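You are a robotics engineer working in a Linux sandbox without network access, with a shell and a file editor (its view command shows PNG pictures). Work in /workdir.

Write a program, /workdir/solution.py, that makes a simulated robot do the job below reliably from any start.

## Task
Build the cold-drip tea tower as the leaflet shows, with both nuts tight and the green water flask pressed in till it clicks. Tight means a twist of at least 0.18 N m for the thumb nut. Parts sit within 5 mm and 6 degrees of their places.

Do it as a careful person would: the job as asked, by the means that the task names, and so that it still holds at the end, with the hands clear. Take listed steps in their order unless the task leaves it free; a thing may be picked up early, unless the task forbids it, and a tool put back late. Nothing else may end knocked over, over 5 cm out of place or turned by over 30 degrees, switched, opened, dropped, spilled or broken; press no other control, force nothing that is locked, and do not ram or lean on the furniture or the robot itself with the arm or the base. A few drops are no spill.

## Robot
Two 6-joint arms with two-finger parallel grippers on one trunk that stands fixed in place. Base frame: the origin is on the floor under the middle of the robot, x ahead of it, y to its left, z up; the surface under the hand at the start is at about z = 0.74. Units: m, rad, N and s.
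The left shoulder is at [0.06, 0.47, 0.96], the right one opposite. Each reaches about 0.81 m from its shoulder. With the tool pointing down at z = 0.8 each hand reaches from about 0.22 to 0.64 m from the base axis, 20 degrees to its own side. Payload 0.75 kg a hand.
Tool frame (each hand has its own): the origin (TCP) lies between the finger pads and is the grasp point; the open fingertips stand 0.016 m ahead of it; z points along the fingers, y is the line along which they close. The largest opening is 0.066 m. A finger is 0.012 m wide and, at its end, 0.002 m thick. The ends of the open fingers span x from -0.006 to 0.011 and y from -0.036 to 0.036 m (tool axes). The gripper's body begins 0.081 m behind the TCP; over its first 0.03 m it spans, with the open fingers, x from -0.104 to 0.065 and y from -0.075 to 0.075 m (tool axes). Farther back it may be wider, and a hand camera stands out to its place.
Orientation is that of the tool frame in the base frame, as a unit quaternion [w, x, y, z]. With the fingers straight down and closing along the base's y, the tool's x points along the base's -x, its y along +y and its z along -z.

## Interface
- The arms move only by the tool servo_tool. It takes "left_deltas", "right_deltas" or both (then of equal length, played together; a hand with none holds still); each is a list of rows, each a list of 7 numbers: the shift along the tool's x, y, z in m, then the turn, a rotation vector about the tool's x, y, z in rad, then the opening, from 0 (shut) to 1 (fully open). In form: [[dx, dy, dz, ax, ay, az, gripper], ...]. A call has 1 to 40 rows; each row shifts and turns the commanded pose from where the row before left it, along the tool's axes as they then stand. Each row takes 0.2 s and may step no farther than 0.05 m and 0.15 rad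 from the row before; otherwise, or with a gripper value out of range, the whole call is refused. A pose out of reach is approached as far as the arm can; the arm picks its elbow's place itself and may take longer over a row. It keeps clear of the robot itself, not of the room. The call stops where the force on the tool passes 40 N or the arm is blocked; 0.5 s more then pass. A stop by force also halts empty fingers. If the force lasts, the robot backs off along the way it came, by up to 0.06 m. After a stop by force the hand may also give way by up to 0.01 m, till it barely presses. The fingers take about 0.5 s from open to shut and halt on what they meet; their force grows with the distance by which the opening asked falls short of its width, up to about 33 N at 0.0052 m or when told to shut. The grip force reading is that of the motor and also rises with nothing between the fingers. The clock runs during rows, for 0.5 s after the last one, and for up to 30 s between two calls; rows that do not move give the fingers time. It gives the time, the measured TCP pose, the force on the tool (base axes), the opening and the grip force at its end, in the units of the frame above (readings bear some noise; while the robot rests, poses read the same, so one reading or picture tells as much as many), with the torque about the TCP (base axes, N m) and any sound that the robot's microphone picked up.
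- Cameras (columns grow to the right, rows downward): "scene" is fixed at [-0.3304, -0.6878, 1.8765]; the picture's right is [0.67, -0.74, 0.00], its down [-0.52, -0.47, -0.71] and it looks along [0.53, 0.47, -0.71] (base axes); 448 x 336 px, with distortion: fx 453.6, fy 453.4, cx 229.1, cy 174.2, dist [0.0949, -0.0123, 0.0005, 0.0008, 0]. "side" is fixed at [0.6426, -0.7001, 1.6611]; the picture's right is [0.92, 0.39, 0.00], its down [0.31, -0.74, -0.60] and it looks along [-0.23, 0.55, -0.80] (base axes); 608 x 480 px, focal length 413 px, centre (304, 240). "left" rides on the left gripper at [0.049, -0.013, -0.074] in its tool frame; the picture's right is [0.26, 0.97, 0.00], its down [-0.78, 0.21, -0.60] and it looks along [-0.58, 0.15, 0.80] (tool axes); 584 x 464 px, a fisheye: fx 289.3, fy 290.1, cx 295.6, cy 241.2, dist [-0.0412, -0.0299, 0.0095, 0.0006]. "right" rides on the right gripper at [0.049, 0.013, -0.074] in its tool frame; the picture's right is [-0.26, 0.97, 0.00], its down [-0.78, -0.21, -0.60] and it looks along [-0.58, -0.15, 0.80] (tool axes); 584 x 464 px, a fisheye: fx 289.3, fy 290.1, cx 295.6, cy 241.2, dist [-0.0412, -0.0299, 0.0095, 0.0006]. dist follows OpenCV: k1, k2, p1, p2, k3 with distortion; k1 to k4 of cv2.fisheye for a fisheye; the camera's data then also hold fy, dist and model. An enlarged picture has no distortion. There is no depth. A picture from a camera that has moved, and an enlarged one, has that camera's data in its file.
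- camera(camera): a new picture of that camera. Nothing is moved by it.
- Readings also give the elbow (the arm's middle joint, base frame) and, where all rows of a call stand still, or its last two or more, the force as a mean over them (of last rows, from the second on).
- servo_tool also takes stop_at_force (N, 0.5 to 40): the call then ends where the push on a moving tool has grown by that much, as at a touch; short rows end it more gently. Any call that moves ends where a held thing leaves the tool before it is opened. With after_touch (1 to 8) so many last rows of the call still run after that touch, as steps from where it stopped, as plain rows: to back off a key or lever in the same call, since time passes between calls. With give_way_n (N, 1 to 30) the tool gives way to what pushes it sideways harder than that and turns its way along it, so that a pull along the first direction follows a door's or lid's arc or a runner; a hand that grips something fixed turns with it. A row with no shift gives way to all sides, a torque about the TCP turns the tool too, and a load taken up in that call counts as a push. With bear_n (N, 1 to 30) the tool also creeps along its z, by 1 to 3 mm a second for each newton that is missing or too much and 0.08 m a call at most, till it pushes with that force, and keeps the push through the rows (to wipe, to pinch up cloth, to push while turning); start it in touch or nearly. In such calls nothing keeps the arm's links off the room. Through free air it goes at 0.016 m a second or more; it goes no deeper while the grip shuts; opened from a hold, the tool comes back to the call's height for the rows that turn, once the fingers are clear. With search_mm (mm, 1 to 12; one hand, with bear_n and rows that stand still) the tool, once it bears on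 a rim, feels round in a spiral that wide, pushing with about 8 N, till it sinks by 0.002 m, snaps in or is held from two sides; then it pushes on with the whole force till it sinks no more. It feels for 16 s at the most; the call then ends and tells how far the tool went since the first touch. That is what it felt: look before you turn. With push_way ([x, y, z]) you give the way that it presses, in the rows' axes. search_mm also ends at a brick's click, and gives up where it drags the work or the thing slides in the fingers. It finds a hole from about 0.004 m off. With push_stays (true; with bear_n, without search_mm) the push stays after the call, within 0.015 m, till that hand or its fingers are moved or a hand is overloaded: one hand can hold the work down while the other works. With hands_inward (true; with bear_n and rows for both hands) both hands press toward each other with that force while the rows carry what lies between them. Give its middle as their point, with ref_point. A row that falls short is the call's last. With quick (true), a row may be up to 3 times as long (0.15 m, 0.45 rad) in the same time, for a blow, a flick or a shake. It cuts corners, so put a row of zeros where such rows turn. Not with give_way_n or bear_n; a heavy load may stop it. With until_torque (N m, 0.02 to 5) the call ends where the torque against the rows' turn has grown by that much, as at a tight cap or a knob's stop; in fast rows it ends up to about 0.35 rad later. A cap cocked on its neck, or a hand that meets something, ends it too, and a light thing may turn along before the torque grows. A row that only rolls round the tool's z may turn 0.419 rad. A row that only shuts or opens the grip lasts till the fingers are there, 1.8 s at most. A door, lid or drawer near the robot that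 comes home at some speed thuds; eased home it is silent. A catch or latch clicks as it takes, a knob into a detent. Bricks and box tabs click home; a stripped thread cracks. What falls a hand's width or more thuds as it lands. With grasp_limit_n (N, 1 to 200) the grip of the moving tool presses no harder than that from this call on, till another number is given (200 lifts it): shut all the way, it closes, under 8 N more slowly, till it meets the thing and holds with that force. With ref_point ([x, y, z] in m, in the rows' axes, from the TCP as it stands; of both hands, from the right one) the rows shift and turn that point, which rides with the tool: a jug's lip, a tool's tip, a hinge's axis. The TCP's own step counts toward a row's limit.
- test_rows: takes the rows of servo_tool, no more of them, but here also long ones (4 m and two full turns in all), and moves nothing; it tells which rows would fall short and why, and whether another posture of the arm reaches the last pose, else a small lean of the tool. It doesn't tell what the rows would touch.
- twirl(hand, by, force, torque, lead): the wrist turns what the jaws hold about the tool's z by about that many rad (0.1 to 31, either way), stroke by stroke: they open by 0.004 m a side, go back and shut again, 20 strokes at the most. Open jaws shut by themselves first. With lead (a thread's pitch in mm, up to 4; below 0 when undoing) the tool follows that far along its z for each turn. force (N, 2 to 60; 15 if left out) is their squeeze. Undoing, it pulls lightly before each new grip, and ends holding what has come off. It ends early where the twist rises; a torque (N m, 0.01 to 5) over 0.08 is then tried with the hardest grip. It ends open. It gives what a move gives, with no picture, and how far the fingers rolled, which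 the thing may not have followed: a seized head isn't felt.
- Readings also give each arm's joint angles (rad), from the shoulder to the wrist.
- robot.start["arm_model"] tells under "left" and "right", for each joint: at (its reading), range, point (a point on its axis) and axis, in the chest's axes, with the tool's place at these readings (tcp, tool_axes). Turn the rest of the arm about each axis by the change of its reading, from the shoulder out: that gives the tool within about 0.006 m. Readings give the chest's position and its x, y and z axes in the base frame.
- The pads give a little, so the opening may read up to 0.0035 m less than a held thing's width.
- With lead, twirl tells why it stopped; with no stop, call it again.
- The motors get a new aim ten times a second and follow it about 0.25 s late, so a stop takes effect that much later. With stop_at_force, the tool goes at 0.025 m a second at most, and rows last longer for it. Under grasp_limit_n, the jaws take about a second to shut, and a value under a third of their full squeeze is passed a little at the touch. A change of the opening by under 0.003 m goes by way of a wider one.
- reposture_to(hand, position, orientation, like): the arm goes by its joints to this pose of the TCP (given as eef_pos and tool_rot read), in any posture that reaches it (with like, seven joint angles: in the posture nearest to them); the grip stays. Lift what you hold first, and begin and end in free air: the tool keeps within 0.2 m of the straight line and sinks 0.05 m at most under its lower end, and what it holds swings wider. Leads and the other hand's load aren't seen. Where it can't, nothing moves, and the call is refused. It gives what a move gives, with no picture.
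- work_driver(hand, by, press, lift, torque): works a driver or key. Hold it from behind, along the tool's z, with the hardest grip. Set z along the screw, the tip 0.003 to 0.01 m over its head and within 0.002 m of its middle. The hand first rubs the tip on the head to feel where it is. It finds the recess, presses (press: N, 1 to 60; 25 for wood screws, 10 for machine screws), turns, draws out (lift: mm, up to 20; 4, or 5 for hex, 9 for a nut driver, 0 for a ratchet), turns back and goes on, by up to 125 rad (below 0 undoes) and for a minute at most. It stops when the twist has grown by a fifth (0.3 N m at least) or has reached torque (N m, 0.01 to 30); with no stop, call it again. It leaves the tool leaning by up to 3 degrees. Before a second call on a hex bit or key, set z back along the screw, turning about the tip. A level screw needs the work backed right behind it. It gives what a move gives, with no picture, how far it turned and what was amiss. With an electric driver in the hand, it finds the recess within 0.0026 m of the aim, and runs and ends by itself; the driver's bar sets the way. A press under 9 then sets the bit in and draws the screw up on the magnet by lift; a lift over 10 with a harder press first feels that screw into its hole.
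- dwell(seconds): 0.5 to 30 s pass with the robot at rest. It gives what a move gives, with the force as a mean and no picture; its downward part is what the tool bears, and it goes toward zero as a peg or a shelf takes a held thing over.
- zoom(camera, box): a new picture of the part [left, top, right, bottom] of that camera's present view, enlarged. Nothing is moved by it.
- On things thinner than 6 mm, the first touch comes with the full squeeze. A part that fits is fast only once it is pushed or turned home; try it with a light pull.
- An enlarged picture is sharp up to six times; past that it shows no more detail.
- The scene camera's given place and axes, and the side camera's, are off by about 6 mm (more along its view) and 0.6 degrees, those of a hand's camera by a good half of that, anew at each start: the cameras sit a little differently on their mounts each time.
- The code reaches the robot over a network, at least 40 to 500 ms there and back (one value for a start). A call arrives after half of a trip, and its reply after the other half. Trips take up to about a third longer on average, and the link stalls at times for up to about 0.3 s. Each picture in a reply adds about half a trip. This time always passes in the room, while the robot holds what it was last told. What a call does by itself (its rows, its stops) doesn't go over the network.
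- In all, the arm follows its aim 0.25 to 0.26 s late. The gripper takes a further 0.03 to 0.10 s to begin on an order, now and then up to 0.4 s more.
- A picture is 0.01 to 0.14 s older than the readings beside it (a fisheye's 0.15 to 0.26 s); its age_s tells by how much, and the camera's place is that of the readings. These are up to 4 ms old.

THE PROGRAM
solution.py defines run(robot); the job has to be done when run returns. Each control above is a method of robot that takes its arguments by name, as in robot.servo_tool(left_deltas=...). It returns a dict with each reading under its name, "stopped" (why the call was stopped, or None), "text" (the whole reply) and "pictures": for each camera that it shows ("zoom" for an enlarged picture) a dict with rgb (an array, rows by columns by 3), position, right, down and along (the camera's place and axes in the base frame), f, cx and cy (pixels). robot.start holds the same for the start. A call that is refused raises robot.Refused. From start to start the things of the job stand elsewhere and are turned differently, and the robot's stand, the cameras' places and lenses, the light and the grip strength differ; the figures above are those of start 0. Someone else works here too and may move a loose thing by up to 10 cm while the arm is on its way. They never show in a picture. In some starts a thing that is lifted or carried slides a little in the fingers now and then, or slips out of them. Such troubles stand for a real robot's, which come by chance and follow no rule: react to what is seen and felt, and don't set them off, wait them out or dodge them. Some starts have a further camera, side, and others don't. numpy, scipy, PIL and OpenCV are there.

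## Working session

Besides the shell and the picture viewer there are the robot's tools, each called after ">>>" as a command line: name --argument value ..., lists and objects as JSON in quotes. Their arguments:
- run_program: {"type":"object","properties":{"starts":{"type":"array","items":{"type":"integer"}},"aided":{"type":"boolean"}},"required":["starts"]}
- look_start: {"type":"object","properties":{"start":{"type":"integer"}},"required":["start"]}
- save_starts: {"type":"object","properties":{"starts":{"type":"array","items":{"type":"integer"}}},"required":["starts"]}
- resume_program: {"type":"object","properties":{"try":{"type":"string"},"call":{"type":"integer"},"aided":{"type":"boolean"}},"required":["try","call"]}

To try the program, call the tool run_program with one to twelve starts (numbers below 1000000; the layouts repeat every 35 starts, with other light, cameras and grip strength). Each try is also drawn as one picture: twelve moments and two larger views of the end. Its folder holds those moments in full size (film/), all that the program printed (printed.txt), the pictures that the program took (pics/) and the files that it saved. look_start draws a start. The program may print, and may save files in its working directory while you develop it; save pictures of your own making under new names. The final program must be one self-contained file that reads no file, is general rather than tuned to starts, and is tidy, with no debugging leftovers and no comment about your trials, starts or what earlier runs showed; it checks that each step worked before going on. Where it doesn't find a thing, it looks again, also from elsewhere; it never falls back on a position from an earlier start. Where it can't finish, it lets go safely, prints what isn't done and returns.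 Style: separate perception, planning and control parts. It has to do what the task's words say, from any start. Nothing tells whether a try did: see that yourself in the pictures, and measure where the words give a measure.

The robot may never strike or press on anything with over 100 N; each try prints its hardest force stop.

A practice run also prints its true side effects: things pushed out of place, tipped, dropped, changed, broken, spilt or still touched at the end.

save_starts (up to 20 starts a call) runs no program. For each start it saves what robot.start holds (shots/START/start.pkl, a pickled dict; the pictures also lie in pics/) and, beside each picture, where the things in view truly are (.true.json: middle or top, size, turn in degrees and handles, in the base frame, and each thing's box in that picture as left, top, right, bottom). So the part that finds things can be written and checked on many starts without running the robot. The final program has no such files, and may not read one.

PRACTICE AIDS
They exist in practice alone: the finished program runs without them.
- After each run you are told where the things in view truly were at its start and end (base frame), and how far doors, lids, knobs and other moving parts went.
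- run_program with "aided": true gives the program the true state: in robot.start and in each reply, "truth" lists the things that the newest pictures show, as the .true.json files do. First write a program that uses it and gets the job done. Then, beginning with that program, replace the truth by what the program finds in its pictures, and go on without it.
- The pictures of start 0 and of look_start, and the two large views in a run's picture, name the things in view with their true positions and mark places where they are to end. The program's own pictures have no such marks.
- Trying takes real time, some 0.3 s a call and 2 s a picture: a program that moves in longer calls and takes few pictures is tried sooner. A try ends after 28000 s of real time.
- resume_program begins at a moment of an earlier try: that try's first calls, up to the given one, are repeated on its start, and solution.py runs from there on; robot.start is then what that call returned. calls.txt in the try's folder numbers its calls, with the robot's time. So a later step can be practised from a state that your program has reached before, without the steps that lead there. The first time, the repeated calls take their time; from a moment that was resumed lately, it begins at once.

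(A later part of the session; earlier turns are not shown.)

View /tmp/a.png

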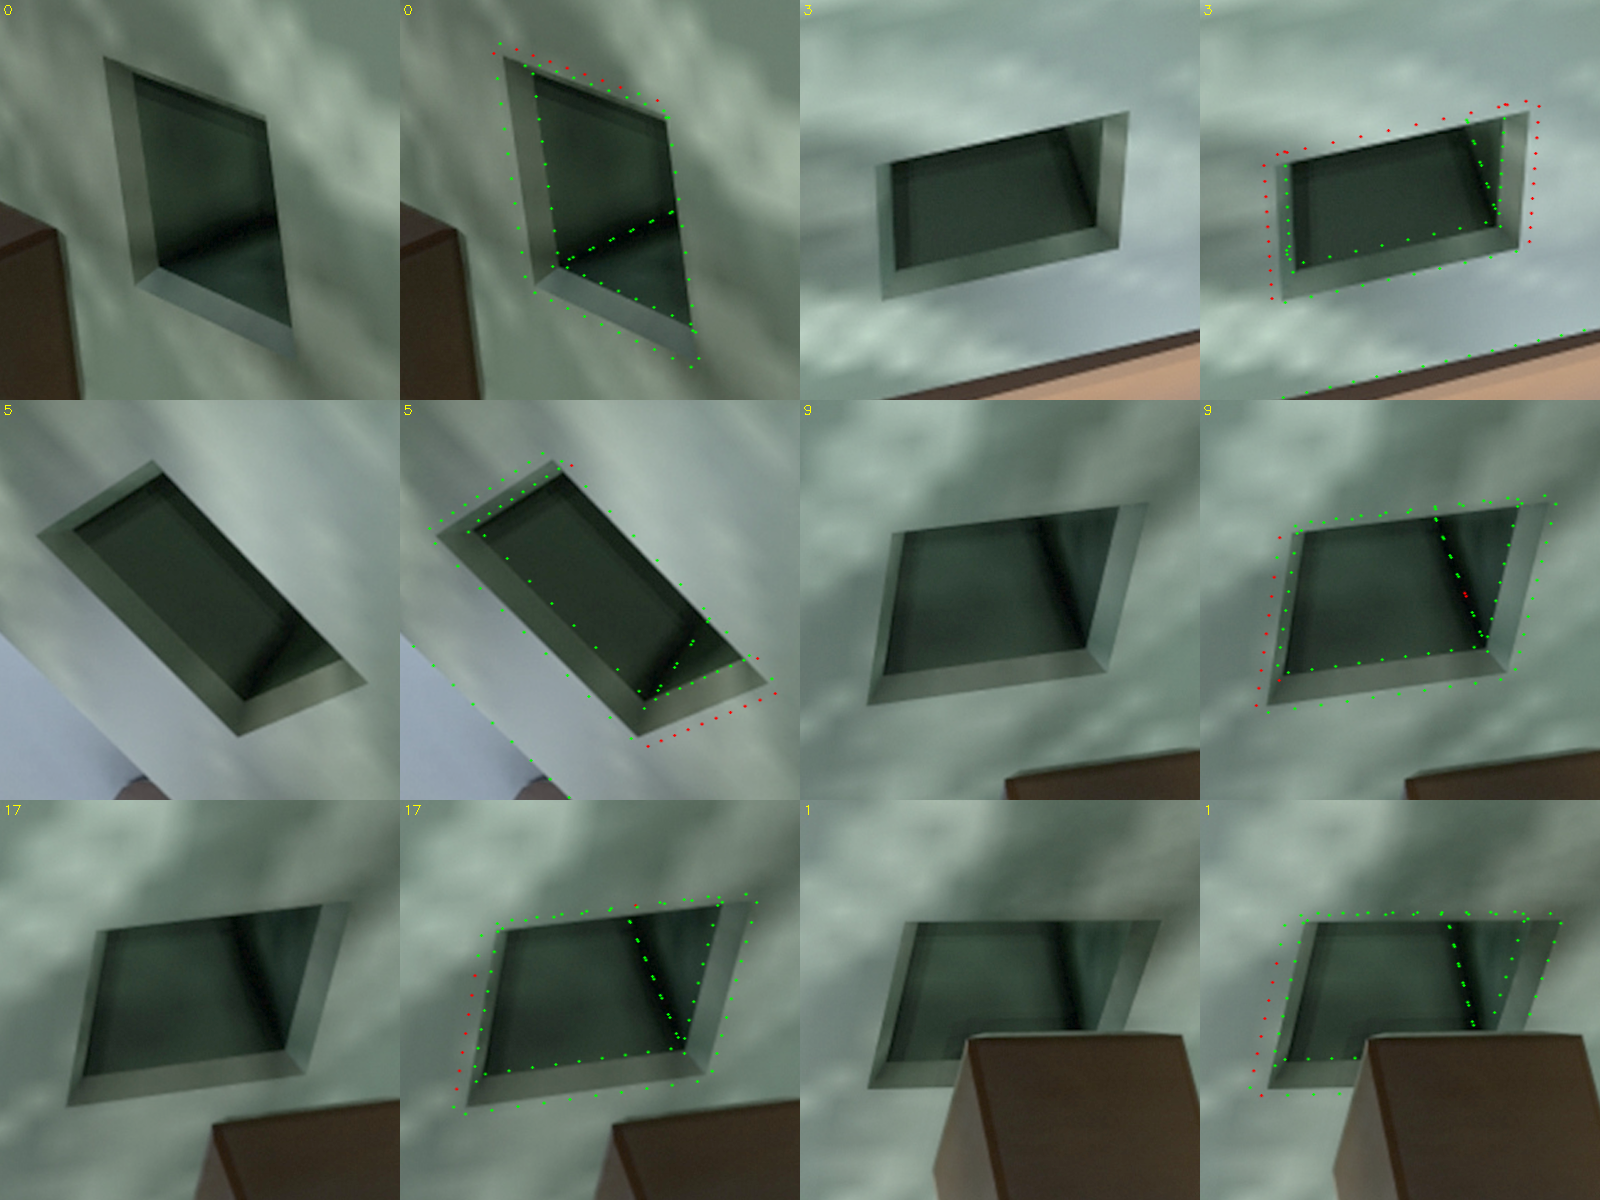

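```bash
cd /workdir; wc src/*; cat src/10* src/15* src/20*
```

```text
   230   1022   8283 src/10_geometry.py
   259   1349  11704 src/15_shapes.py
   152    992   7283 src/20_parts.py
   239   1183  11630 src/30_camera.py
   280   1625  14499 src/35_edges.py
   168    925   8328 src/40_scene.py
   491   2901  24345 src/50_plan.py
   241   1353  11962 src/60_control.py
   155    724   6904 src/65_hands.py
   382   1660  16102 src/70_job.py
  2597  13734 121040 total
"""Builds the cold-drip tea tower with two arms.

Geometry    rigid motions, the arms' kinematics and the shapes of the parts
Perception  self-calibration of the arms; finding and measuring parts in pictures
Planning    grasps, placements and collision-free paths
Control     accurate motion of the soft arms
Job         the leaflet's steps, each one checked before the next
"""
import collections
import contextlib
import copy
import functools
import itertools
from typing import NamedTuple

import cv2
import numpy as np
import scipy.sparse as sparse
from scipy.linalg import block_diag
from scipy.sparse.csgraph import connected_components, dijkstra
from scipy.spatial import ConvexHull, KDTree
from scipy.spatial.distance import cdist
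from scipy.spatial.transform import Rotation

# ======================================================================================
# Geometry: rigid motions
# ======================================================================================

MM = 1e-3
TABLE_Z = 0.74
UP = np.array([0.0, 0.0, 1.0])


def turn(vector):
    """Rotation matrix of a rotation vector."""
    return cv2.Rodrigues(np.array(vector, float))[0]


def turn_of(matrix):
    """Rotation vector of a rotation matrix."""
    return Rotation.from_matrix(matrix).as_rotvec()


def about_x(angle):
    c, s = np.cos(angle), np.sin(angle)
    return np.array([[1, 0, 0], [0, c, -s], [0, s, c]])


def about_y(angle):
    c, s = np.cos(angle), np.sin(angle)
    return np.array([[c, 0, s], [0, 1, 0], [-s, 0, c]])


def about_z(angle):
    c, s = np.cos(angle), np.sin(angle)
    return np.array([[c, -s, 0], [s, c, 0], [0, 0, 1]])


def pose(position=(0, 0, 0), rotation=None):
    result = np.eye(4)
    result[:3, 3] = position
    if rotation is not None:
        result[:3, :3] = rotation
    return result


def inverse(frame):
    return pose(-frame[:3, :3].T @ frame[:3, 3], frame[:3, :3].T)


def carry(frame, points):
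    """Points given in `frame`, expressed in its parent frame."""
    return np.asarray(points) @ frame[:3, :3].T + frame[:3, 3]


def within(frame, points):
    """Points given in the parent frame, expressed in `frame`."""
    return (np.asarray(points) - frame[:3, 3]) @ frame[:3, :3]


def nudged(frame, twist):
    """`frame` shifted by twist[:3] and turned about its origin by twist[3:] (parent axes)."""
    return pose(frame[:3, 3] + twist[:3], turn(twist[3:]) @ frame[:3, :3])


def difference(frame, reference):
    """The twist that nudges `reference` into `frame`."""
    return np.r_[frame[:3, 3] - reference[:3, 3], turn_of(frame[:3, :3] @ reference[:3, :3].T)]


def raised(frame, height):
    return pose(UP * height) @ frame


def spun(frame, angle):
    """`frame` turned about its own z."""
    return frame @ pose(rotation=about_z(angle))


def length(vectors):
    return np.linalg.norm(vectors, axis=-1)


def unit(vectors):
    return vectors / (length(vectors)[..., None] + 1e-12)


def wrap(angle, period=2 * np.pi):
    return (angle + period / 2) % period - period / 2


def heading(vector):
    return np.arctan2(vector[..., 1], vector[..., 0])


# ======================================================================================
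# Geometry: the arms
# ======================================================================================

SIDES = {"left": 1, "right": -1}
UPPER_ARM = np.array([0.05955, 0.0, 0.3])
FOREARM = 0.3
HAND_LENGTH = 0.1998
JOINT_LOW = np.array([-3.054, -1.815, 0.035, -3.054, -1.833, -3.054])
JOINT_HIGH = np.array([3.054, 1.222, 3.107, 3.054, 2.199, 3.054])
FULL_GAP = 0.066


def aimed(azimuth, tilt, roll=0.0):
    """The tool's axes when it points down and then tilts toward an azimuth."""
    return about_z(azimuth) @ about_y(np.pi - tilt) @ about_z(roll)


class Chain:
    """One arm's kinematics: as its motors tell it, and as it truly is.

    `errors` holds the shift (3) and turn (3) of the shoulder, the zero errors of joints
    2 to 6 (5) and the shift (3) and turn (3) of the camera on its mount.
    """

    ERROR_SPREAD = np.array([0.01] * 3 + [0.012] * 5 + [0.05] * 3 + [0.004] * 3 + [0.005] * 3)

    def __init__(self, side, shoulder, mount):
        self.side = side
        self.shoulder = np.array(shoulder, float)
        self.mount = mount
        self.errors = np.zeros(len(self.ERROR_SPREAD))

    def links(self, q):
        """A point on each joint's axis, the axes and the tool pose, by the motors."""
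        waist = about_z(q[0])
        upper = waist @ about_y(q[1])
        fore = upper @ about_y(q[2])
        roll = fore @ about_z(q[3])
        tool = roll @ about_y(q[4]) @ about_z(q[5])
        elbow = self.shoulder + upper @ UPPER_ARM
        wrist = elbow + fore[:, 2] * FOREARM
        points = np.array([self.shoulder, self.shoulder, elbow, wrist, wrist, wrist])
        axes = np.array([UP, upper[:, 1], fore[:, 1], fore[:, 2], roll[:, 1], tool[:, 2]])
        return points, axes, pose(wrist + tool[:, 2] * HAND_LENGTH, tool)

    def motor_pose(self, q):
        return self.links(q)[2]

    def motor_joints(self, tool, flipped=False):
        """Joint angles (elbow up) for tool poses by the motors; NaN where out of reach."""
        wrist = tool[..., :3, 3] - HAND_LENGTH * tool[..., :3, 2] - self.shoulder
        span, upper = length(wrist), length(UPPER_ARM)
        span = np.where((0.05 < span) & (span < upper + FOREARM), span, np.nan)
        crook = np.arctan2(UPPER_ARM[0], UPPER_ARM[2])
        waist = heading(wrist)
        lean = (np.arctan2(length(wrist[..., :2]), wrist[..., 2]) - crook
                - np.arccos((upper ** 2 + span ** 2 - FOREARM ** 2) / (2 * upper * span)))
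        bend = crook + np.arccos((span ** 2 - upper ** 2 - FOREARM ** 2) / (2 * upper * FOREARM))
        level = (tool[..., 0, :3] + 1j * tool[..., 1, :3]) * np.exp(-1j * waist)[..., None]
        plane = (level.real + 1j * tool[..., 2, :3]) * np.exp(1j * (lean + bend))[..., None]
        s = -1 if flipped else 1
        return np.stack([waist, lean, bend, np.arctan2(s * level.imag[..., 2], s * plane.real[..., 2]),
                         s * np.arccos(np.clip(plane.imag[..., 2], -1, 1)),
                         np.arctan2(s * plane.imag[..., 1], -s * plane.imag[..., 0])], -1)

    def jacobian(self, q, point=(0, 0, 0)):
        """Twist of a point of the tool for each joint's turn."""
        points, axes, tool = self.links(q)
        return np.vstack([np.cross(axes, carry(tool, point) - points).T, axes.T])

    def base(self):
        rotation = turn(self.errors[3:6])
        return pose(self.shoulder + self.errors[:3] - rotation @ self.shoulder, rotation)

    def zero_errors(self):
        return np.r_[0, self.errors[6:11]]

    def tool(self, q):
        """Where the tool truly is at these readings."""
        return self.base() @ self.motor_pose(q + self.zero_errors())

    def limbs(self, q):
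        """The true frames of the forearm and the upper arm, with z along them."""
        points, axes, _ = self.links(q + self.zero_errors())
        ways = unit(points[2:4] - points[1:3])
        return [self.base() @ pose(start, np.c_[np.cross(axes[1], way), axes[1], way])
                for start, way in zip(points[2:0:-1], ways[::-1])]

    def joints(self, tool, flipped=False):
        """The readings at which the tool truly has these poses; NaN where out of reach."""
        return self.motor_joints(inverse(self.base()) @ tool, flipped) - self.zero_errors()

    def eye(self):
        """The camera's true pose in the tool frame."""
        return nudged(self.mount, self.errors[11:])

    def camera(self, q):
        return self.tool(q) @ self.eye()

    def camera_jacobian(self, q):
        """Twist of the camera for a change of each of the errors."""
        points, axes, tool = self.links(q + self.zero_errors())
        base = self.base()
        tool = base @ tool
        points = carry(base, np.vstack([[self.shoulder] * 3, points[1:]]))
        axes = np.vstack([np.eye(3), axes[1:] @ base[:3, :3].T])
        result = np.zeros((6, len(self.errors)))
        result[:3, :3] = np.eye(3)
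        result[:3, 3:11] = np.cross(axes, (tool @ self.eye())[:3, 3] - points).T
        result[3:, 3:11] = axes.T
        result[:3, 11:14] = result[3:, 14:17] = tool[:3, :3]
        return result


# ======================================================================================
# Geometry: solids (dimensions are given in mm and kept in m)
# ======================================================================================

def circle(radius, height, step, centre=(0, 0)):
    """Points and tangents round a level circle."""
    angle = np.linspace(0, 2 * np.pi, max(12, int(2 * np.pi * radius / step)), endpoint=False)
    c, s, zero = np.cos(angle), np.sin(angle), np.zeros(len(angle))
    return np.c_[centre[0] + radius * c, centre[1] + radius * s, zero + height], np.c_[-s, c, zero]


def stretch(start, end, step):
    """Points and tangents along a straight line."""
    start, way = np.asarray(start, float), np.subtract(end, start)
    count = max(1, round(length(way) / step))
    return start + (np.arange(count)[:, None] + 0.5) / count * way, np.tile(unit(way), (count, 1))


def joined(lines):
    return tuple(np.vstack(part) for part in zip(*lines))


def thinned(points, step):
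    """A subset of the points about `step` apart; earlier points are preferred."""
    tree, wanted, chosen = KDTree(points), np.ones(len(points), bool), []
    while wanted.any():
        chosen.append(wanted.argmax())
        wanted[tree.query_ball_point(points[chosen[-1]], 0.8 * step)] = False
    return points[chosen]


class Lathe:
    """A solid of revolution about z; its profile is a closed chain of (radius, height)."""

    CELL, BORDER = 0.25 * MM, 12 * MM

    def __init__(self, *profile):
        self.profile = np.array(profile, float) * MM
        self.low = np.array([0, self.profile[:, 1].min() - self.BORDER])
        cells = np.ceil((self.profile.max(0) + self.BORDER - self.low) / self.CELL).astype(int)
        whole = np.where(self.profile[:, :1] > 0, self.profile, self.profile - [0.1, 0])
        inside = np.zeros(cells[::-1], np.uint8)
        cv2.fillPoly(inside, [np.rint((whole - self.low) / self.CELL).astype(np.int32)], 1)
        self.field = self.CELL * (cv2.distanceTransform(1 - inside, cv2.DIST_L2, 0) + inside
                                  - cv2.distanceTransform(inside, cv2.DIST_L2, 0)).T

    def distance(self, points):
        at = (np.stack([np.hypot(points[..., 0], points[..., 1]), points[..., 2]], -1)
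              - self.low) / self.CELL
        near = np.clip(at, 0, np.array(self.field.shape) - 1)
        cell = np.rint(near).astype(int)
        return self.field[cell[..., 0], cell[..., 1]] + length(at - near) * self.CELL

    def edges(self, eye, step):
        """Creases and outlines as seen from `eye`, hidden ones too."""
        lines = []
        for before, (r, z), after in zip(np.roll(self.profile, 1, 0), self.profile,
                                         np.roll(self.profile, -1, 0)):
            if r > 3 * MM and unit((r, z) - before) @ unit(after - (r, z)) < 0.85:
                lines.append(circle(r, z, step))
            if abs(after[1] - z) > 1.5 * MM and min(r, after[0]) > 0:
                cosine = (r + (after[0] - r) * (eye[2] - z) / (after[1] - z)) / length(eye[:2])
                for side in (1, -1) if abs(cosine) < 0.95 else ():
                    way = about_z(heading(eye) + side * np.arccos(cosine))[:, 0]
                    lines.append(stretch(way * r + UP * z, way * after[0] + UP * after[1], step))
        return joined(lines)

    def skin(self, step):
        rings = [self.profile] + [stretch(a, b, step)[0] for a, b in
                                  itertools.pairwise(self.profile) if length(a - b) > step]
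        return np.vstack([circle(r, z, step)[0] for r, z in np.vstack(rings)])


class Ball:
    def __init__(self, radius):
        self.radius = radius * MM
        self.centre = UP * self.radius

    def distance(self, points):
        return length(points - self.centre) - self.radius

    def edges(self, eye, step):
        way, inset = unit(eye - self.centre), self.radius ** 2 / length(eye - self.centre)
        axes = about_z(heading(way)) @ about_y(np.arccos(way[2]))
        points, tangents = circle(np.sqrt(max(self.radius ** 2 - inset ** 2, 0)), inset, step)
        return points @ axes.T + self.centre, tangents @ axes.T

    def skin(self, step):
        return np.vstack([circle(self.radius * np.sin(a), self.radius * (1 - np.cos(a)), step)[0]
                          for a in np.linspace(0, np.pi, 7)])


class Prism:
    """An upright prism on a rounded rectangle (or circle), with bevelled ends."""

    def __init__(self, size, heights, corner=0.0, x=0.0, bevel=0.0):
        self.half = np.array(size, float) * MM / 2
        self.heights = np.array(heights, float) * MM
        self.corner, self.bevel = corner * MM, bevel * MM
        self.centre = np.array([x * MM, 0])

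    def distance(self, points):
        over = np.abs(points[..., :2] - self.centre) - self.half + self.corner
        flat = length(np.maximum(over, 0)) + np.minimum(over.max(-1), 0) - self.corner
        high = np.abs(points[..., 2] - self.heights.mean()) - np.ptp(self.heights) / 2
        flat, high = flat + self.bevel, high + self.bevel
        return (np.hypot(np.maximum(flat, 0), np.maximum(high, 0))
                + np.minimum(np.maximum(flat, high), 0) - self.bevel)

    def corners(self):
        return self.centre + (self.half - self.corner) * [[1, 1], [-1, 1], [-1, -1], [1, -1]]

    def rim(self, height, step):
        lines, corners = [], self.corners()
        for k, (here, ahead) in enumerate(zip(corners, np.roll(corners, -1, 0))):
            if self.corner > 2 * MM:
                points, tangents = circle(self.corner, height, step, here)
                quarter = np.arange(len(points)) * 4 // len(points) == k
                lines.append((points[quarter], tangents[quarter]))
            if length(ahead - here) > MM:
                out = about_z((k + 1) * np.pi / 2)[:2, 0] * self.corner
                lines.append(stretch([*here + out, height], [*ahead + out, height], step))
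        return joined(lines)

    def edges(self, eye, step):
        lines = []
        for height, end in zip(self.heights, (-UP, UP)):
            points, tangents = self.rim(height, step)
            diagonal = np.cross(tangents, UP) + end
            graze = unit(np.cross(tangents, eye - points))
            graze *= np.sign((graze * diagonal).sum(1))[:, None]
            outline = (graze * diagonal).sum(1, keepdims=True) > 1
            lines.append((points + self.bevel * (np.where(outline, graze, unit(diagonal)) - diagonal),
                          tangents))
        for corner, signs in zip(self.corners(), ([1, 1], [-1, 1], [-1, -1], [1, -1])):
            graze = unit(eye[:2] - corner)[::-1] * [1, -1]
            graze *= np.sign(graze @ signs)
            if graze @ signs > 1 or self.corner <= 2 * MM:
                at = corner + self.corner * (graze if graze @ signs > 1 else unit(np.array(signs)))
                lines.append(stretch([*at, self.heights[0]], [*at, self.heights[1]], step))
        return joined(lines)

    def skin(self, step):
        levels = np.linspace(*self.heights, 2 + int(np.ptp(self.heights) / step))
        return np.vstack([self.rim(z, step)[0] for z in levels])


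class Countersink(Prism):
    """The mouth of a hole, which narrows downward at 45 degrees."""

    def distance(self, points):
        flat = (np.abs(points[..., :2] - self.centre) - self.half).max(-1)
        return np.maximum((flat + self.heights[1] - points[..., 2]) / np.sqrt(2), super().distance(points))


def bore(diameter, heights, x=0.0):
    return Prism((diameter, diameter), heights, diameter / 2, x)


class Hull:
    """The convex hull of some corners."""

    def __init__(self, corners):
        self.corners = np.array(corners, float) * MM
        hull = ConvexHull(self.corners)
        self.faces = self.corners[hull.simplices]
        planes = np.unique(hull.equations.round(9), axis=0)
        self.normals, self.offsets = planes[:, :3], planes[:, 3]
        self.middle = (self.corners.min(0) + self.corners.max(0)) / 2
        self.reach = length(self.corners - self.middle).max()

    def distance(self, points):
        return (points @ self.normals.T + self.offsets).max(-1)

    def hides(self, points, eye, margin):
        """For which points the line to the eye comes within `margin` of the hull."""
        outside = points @ self.normals.T + self.offsets - margin
        rate = (eye - points) @ self.normals.T + 1e-12
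        crossing = -outside / rate
        return (np.where(rate < 0, crossing, 0).max(1, initial=0)
                < np.where(rate > 0, crossing, 1).min(1, initial=1))

    def skin(self, step):
        points = [self.corners]
        for a, b, c in self.faces:
            count = int(3 * max(length(b - a), length(c - a)) / step) + 1
            u, v = np.triu_indices(count + 1)
            points.append(a + np.outer(u, b - a) / count + np.outer(count - v, c - a) / count)
        return thinned(np.vstack(points), step)


def box(xs, ys, zs):
    return Hull(list(itertools.product(xs, ys, zs)))


class Placed:
    """A solid set at a pose."""

    def __init__(self, solid, frame):
        self.solid, self.frame = solid, frame

    @property
    def middle(self):
        return carry(self.frame, self.solid.middle)

    def distance(self, points):
        return self.solid.distance(within(self.frame, points))

    def hides(self, points, eye, margin):
        return self.solid.hides(within(self.frame, points), within(self.frame, eye), margin)

    def edges(self, eye, step):
        points, tangents = self.solid.edges(within(self.frame, eye), step)
        return carry(self.frame, points), tangents @ self.frame[:3, :3].T

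    def skin(self, step):
        return carry(self.frame, self.solid.skin(step))


class Shape:
    """Solids joined, less holes. Its origin is the middle of its foot, with z up."""

    def __init__(self, *solids, holes=()):
        self.solids, self.holes = solids, tuple(holes)
        self.skin = np.vstack([solid.skin(9 * MM) for solid in solids])
        self.middle = (self.skin.min(0) + self.skin.max(0)) / 2 * UP
        self.height = self.skin[:, 2].max()
        self.reach = length(self.skin - self.middle).max()

    def distance(self, points):
        return np.max([np.min([solid.distance(points) for solid in self.solids], 0)]
                      + [-hole.distance(points) for hole in self.holes], 0)

    def edges(self, eye, step):
        """Points and tangents of the edges that show from `eye`."""
        points, tangents = joined([solid.edges(eye, step) for solid in self.solids + self.holes])
        keep = np.abs(self.distance(points)) < 0.6 * MM
        keep[keep] = ~self.hides(points[keep], eye, -0.2 * MM)
        return points[keep], tangents[keep]

    def hides(self, points, eye, margin):
        """For which points the line to the eye comes within `margin` of the shape."""
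        way = unit(eye - points)
        ahead = ((self.middle - points) * way).sum(1)
        chord = (self.reach + 3 * MM) ** 2 - length(self.middle - points) ** 2 + ahead ** 2
        chord = np.sqrt(np.maximum(chord, 0))
        along = np.maximum(ahead - chord, 1.5 * MM)
        last = np.minimum(ahead + chord, length(eye - points))
        hidden = np.zeros(len(points), bool)
        live = np.flatnonzero(along < last)
        while len(live):
            ladder = along[live, None] + np.arange(8) * 1.2 * MM
            gap = self.distance(points[live, None] + way[live, None] * ladder[..., None]) - margin
            hidden[live] = gap.min(1) < 0
            along[live] = ladder[:, -1] + np.maximum(gap[:, -1], 1.2 * MM)
            live = live[~hidden[live] & (along[live] < last[live])]
        return hidden



# ======================================================================================
# Geometry: the robot's body
# ======================================================================================

FINGER = Hull([(x, y, z) for x, z, ys in (
    (-3, 16, (0, 2)), (9, 16, (0, 2)), (-21, -38, (5, 23)), (20, -38, (5, 23)),
    (-27, -58, (7, 27)), (23, -58, (7, 27)), (-21, -80, (8, 27)), (21, -80, (8, 27))) for y in ys])
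PAD = np.array([3, 0, 9]) * MM
FINGER_PIECES = (FINGER, box((15, 30), (6, 27), (-64, -44)))
HAND_PIECES = (
    box((-20, 20), (-76, 76), (-110, -80)),
    box((-34, 34), (-34, 34), (-225, -85)),
    Hull([(x, y, z) for x, z in ((-35, -110), (-88, -94), (-103, -100), (-113, -122), (-72, -144),
                                 (-35, -137)) for y in (-24, 24)]))
CAMERA_PIECE = Hull([(x, y, z) for x, z in ((30, -86), (58, -76), (66, -87), (53, -99), (30, -94))
                     for y in (-12, 12)])
ARM_PIECE = box((-30, 30), (-34, 34), (-30, 300))
PLATFORM = box((-400, 205), (-700, 700), (600, 835))


def finger_frames(gap):
    """The frames of the two fingers in the tool frame; one is the other's mirror image."""
    return [pose((0, side * gap / 2, 0), np.diag([1, side, 1])) for side in (1, -1)]


def hand_pieces(side, gap):
    """The hand's solids in the tool frame: the fingers first."""
    return ([Placed(piece, frame) for piece in FINGER_PIECES for frame in finger_frames(gap)]
            + [Placed(piece, pose()) for piece in HAND_PIECES]
            + [Placed(CAMERA_PIECE, pose((0, -14 * MM * SIDES[side], 0)))])


def arm_pieces(chain, q, gap):
    """The solids of a hand, its forearm and its upper arm in the base frame."""
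    tool = chain.tool(q)
    return ([Placed(piece.solid, tool @ piece.frame) for piece in hand_pieces(chain.side, gap)]
            + [Placed(ARM_PIECE, frame) for frame in chain.limbs(q)])


# ======================================================================================
# Geometry: the parts
# ======================================================================================

POST_OFFSET = 68
WOOD = (0.33, -0.3, -0.3)
BRASS = (0.22, -0.65, -0.25)


def resting(shape, tilt):
    """The pose in which a shape, tilted about its y, touches the floor with its middle over the origin."""
    axes = about_y(tilt)
    return pose((-(axes @ shape.middle)[0], 0, -(shape.skin @ axes[2]).min()), axes)


class Kind:
    """What is known of a kind of part beforehand.

    `tint` is its colour against the mat's, as the logarithms of red/green, blue/green and
    brightness. `period` is the least turn that leaves it the same: 0 if it is round.
    `rest` is how it is laid out on the table.
    """

    def __init__(self, name, shape, tint, period=0.0, tilt=0.0):
        self.name, self.shape, self.period = name, shape, period
        self.tint, self.rest = np.array(tint), resting(shape, tilt)

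    def rests(self):
        """All the ways in which it may come to lie after a fall."""
        if 0 < self.period < 2 * np.pi or isinstance(self.shape.solids[0], Ball):
            return [self.rest]
        section = np.mgrid[-0.04:0:0.5 * MM, 0:1, 0:0.1:0.5 * MM].reshape(3, -1).T
        section = section[self.shape.distance(section) <= 0][:, ::2]
        centre = [0, np.average(section[:, 1], weights=section[:, 0])]
        outline = np.vstack([section, section * [-1, 1]]) - centre
        corners = outline[ConvexHull(outline).vertices]
        sides = unit(np.roll(corners, -1, 0) - corners)
        steady = np.maximum((unit(corners) * sides).sum(1), -(unit(np.roll(corners, -1, 0)) * sides).sum(1)) < -0.12
        return [resting(self.shape, tilt) for tilt in np.sort(heading(sides[steady])) if tilt > -0.01]


def square(width, heights, x=0.0, bevel=0.0):
    return Prism((width, width), heights, bevel, x, bevel)


def board(*holes):
    return Shape(Prism((180, 56), (0, 12), 8.5, bevel=1), holes=holes)


PLINTH = Kind("marble plinth", Shape(
    Prism((190, 110), (0, 30), 12, bevel=2),
    holes=[bore(64, (25, 30))] + [hole for x in (POST_OFFSET, -POST_OFFSET) for hole in (
        square(17, (7, 28), x), square(16.9, (7, 40), x), Countersink((21, 21), (28, 30), x=x))]),
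    (-0.04, -0.17, -0.05), np.pi)
POST = Kind("post", Shape(
    square(16, (0, 26), bevel=0.7), square(22, (24, 134), bevel=0.5),
    square(16, (132, 252), bevel=0.5), Lathe((0, 250), (3.9, 250), (3.9, 276.5), (0, 277))),
    WOOD, np.pi / 2, tilt=np.pi / 2)
SQUARE_SHELF = Kind("square-holed shelf", board(
    *[square(17.4, (0, 12), x) for x in (POST_OFFSET, -POST_OFFSET)], bore(37.6, (0, 12))),
    WOOD, np.pi)
ROUND_SHELF = Kind("round-holed shelf", board(
    *[bore(10.2, (0, 12), x) for x in (POST_OFFSET, -POST_OFFSET)], bore(23.3, (0, 12))),
    WOOD, np.pi)
CARAFE = Kind("glass carafe", Shape(Lathe(
    (0, 0), (27.5, 0), (30.5, 2), (30.5, 52), (25, 66), (25, 85), (21.5, 85), (21.5, 66), (27, 52),
    (27, 5), (0, 5))), (-0.04, -0.06, -0.15))
FUNNEL = Kind("china funnel", Shape(Lathe(
    (4, 0), (20, 0), (21, 8), (27, 8), (27, 20), (26, 20), (4, 7))), (0.11, -0.15, 0.25))
CHAMBER = Kind("leaf chamber", Shape(Lathe(
    (0, 0), (17, 0), (17.5, 14.5), (27, 14.5), (27, 75), (23.3, 75), (23.3, 20), (0, 18))),
    (0.43, -0.63, -0.4))
SIEVE = Kind("sieve", Shape(Lathe(
    (0, 0), (20.7, 0), (22, 2), (22, 48), (27, 48), (27, 57), (26, 58), (18.8, 58), (18.8, 48),
    (20.5, 46), (20.5, 4), (0, 4))), (0.08, -0.12, -0.05))
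TEA_BALL = Kind("tea ball", Shape(Ball(13.5)), (0.03, -0.46, -0.25))
SPREADER = Kind("drip spreader", Shape(Lathe(
    (0, 0), (16.5, 0), (17.5, 6.5), (26, 6.5), (26, 17), (23, 17), (20, 11), (0, 8))), (-0.15, 0.2, -0.1))
NUT = Kind("thumb nut", Shape(Lathe(
    (4.2, 0), (13.4, 0), (13.7, 16), (7.1, 24), (0, 26), (0, 16), (4.2, 16))), BRASS)
KNOB = Kind("dripper's knob", Shape(Placed(
    Lathe((0, 20), (2.3, 20), (2.3, 28), (5.7, 28), (5.7, 33.2), (0, 33.2)),
    pose(UP * 26.3 * MM, about_x(np.pi / 2)))), (0, 0, -0.8))
DRIPPER = Kind("brass dripper", Shape(Lathe(
    (0, 0), (9.7, 0), (11, 2), (11, 18), (22, 18), (22, 40), (17.4, 40), (16.2, 39), (16.2, 27.3),
    (0, 27.3)), *KNOB.shape.solids), BRASS, 2 * np.pi)
FLASK = Kind("green water flask", Shape(Lathe(
    (0, 0), (15.5, 0), (15.3, 15), (30, 30), (30, 88), (26.5, 88), (26.5, 30.5), (3, 15), (0, 15))),
    (-0.39, -0.4, -0.25))
LID = Kind("walnut lid", Shape(
    Lathe((0, 0), (23, 0), (25, 8), (0, 8)), Prism((60, 60), (7, 13), 30, bevel=1),
    Prism((16.6, 16.6), (10, 27), 8.3, bevel=1.2)), WOOD)
DISH = Kind("tiny dish", Shape(Lathe(
    (0, 0), (18, 0), (27.5, 12), (25.5, 12), (17, 3), (0, 3))), (0.05, -0.17, 0.35))
STOCK = {PLINTH: 1, POST: 2, SQUARE_SHELF: 1, ROUND_SHELF: 1, CARAFE: 1, FUNNEL: 1, CHAMBER: 1,
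         SIEVE: 1, TEA_BALL: 1, SPREADER: 1, NUT: 2, DRIPPER: 1, FLASK: 1, LID: 1, DISH: 1}


class Thing(Placed):
    """A part, and where it is believed to be."""

    def __init__(self, kind, frame):
        super().__init__(kind.shape, frame)
        self.kind = kind

    def spin_like(self, frame):
        """Turns a round part about its own axis till it is as near to `frame` as may be."""
        if not self.kind.period:
            self.frame = spun(self.frame, heading(frame[:3, 0] @ self.frame[:3, :3]))
```

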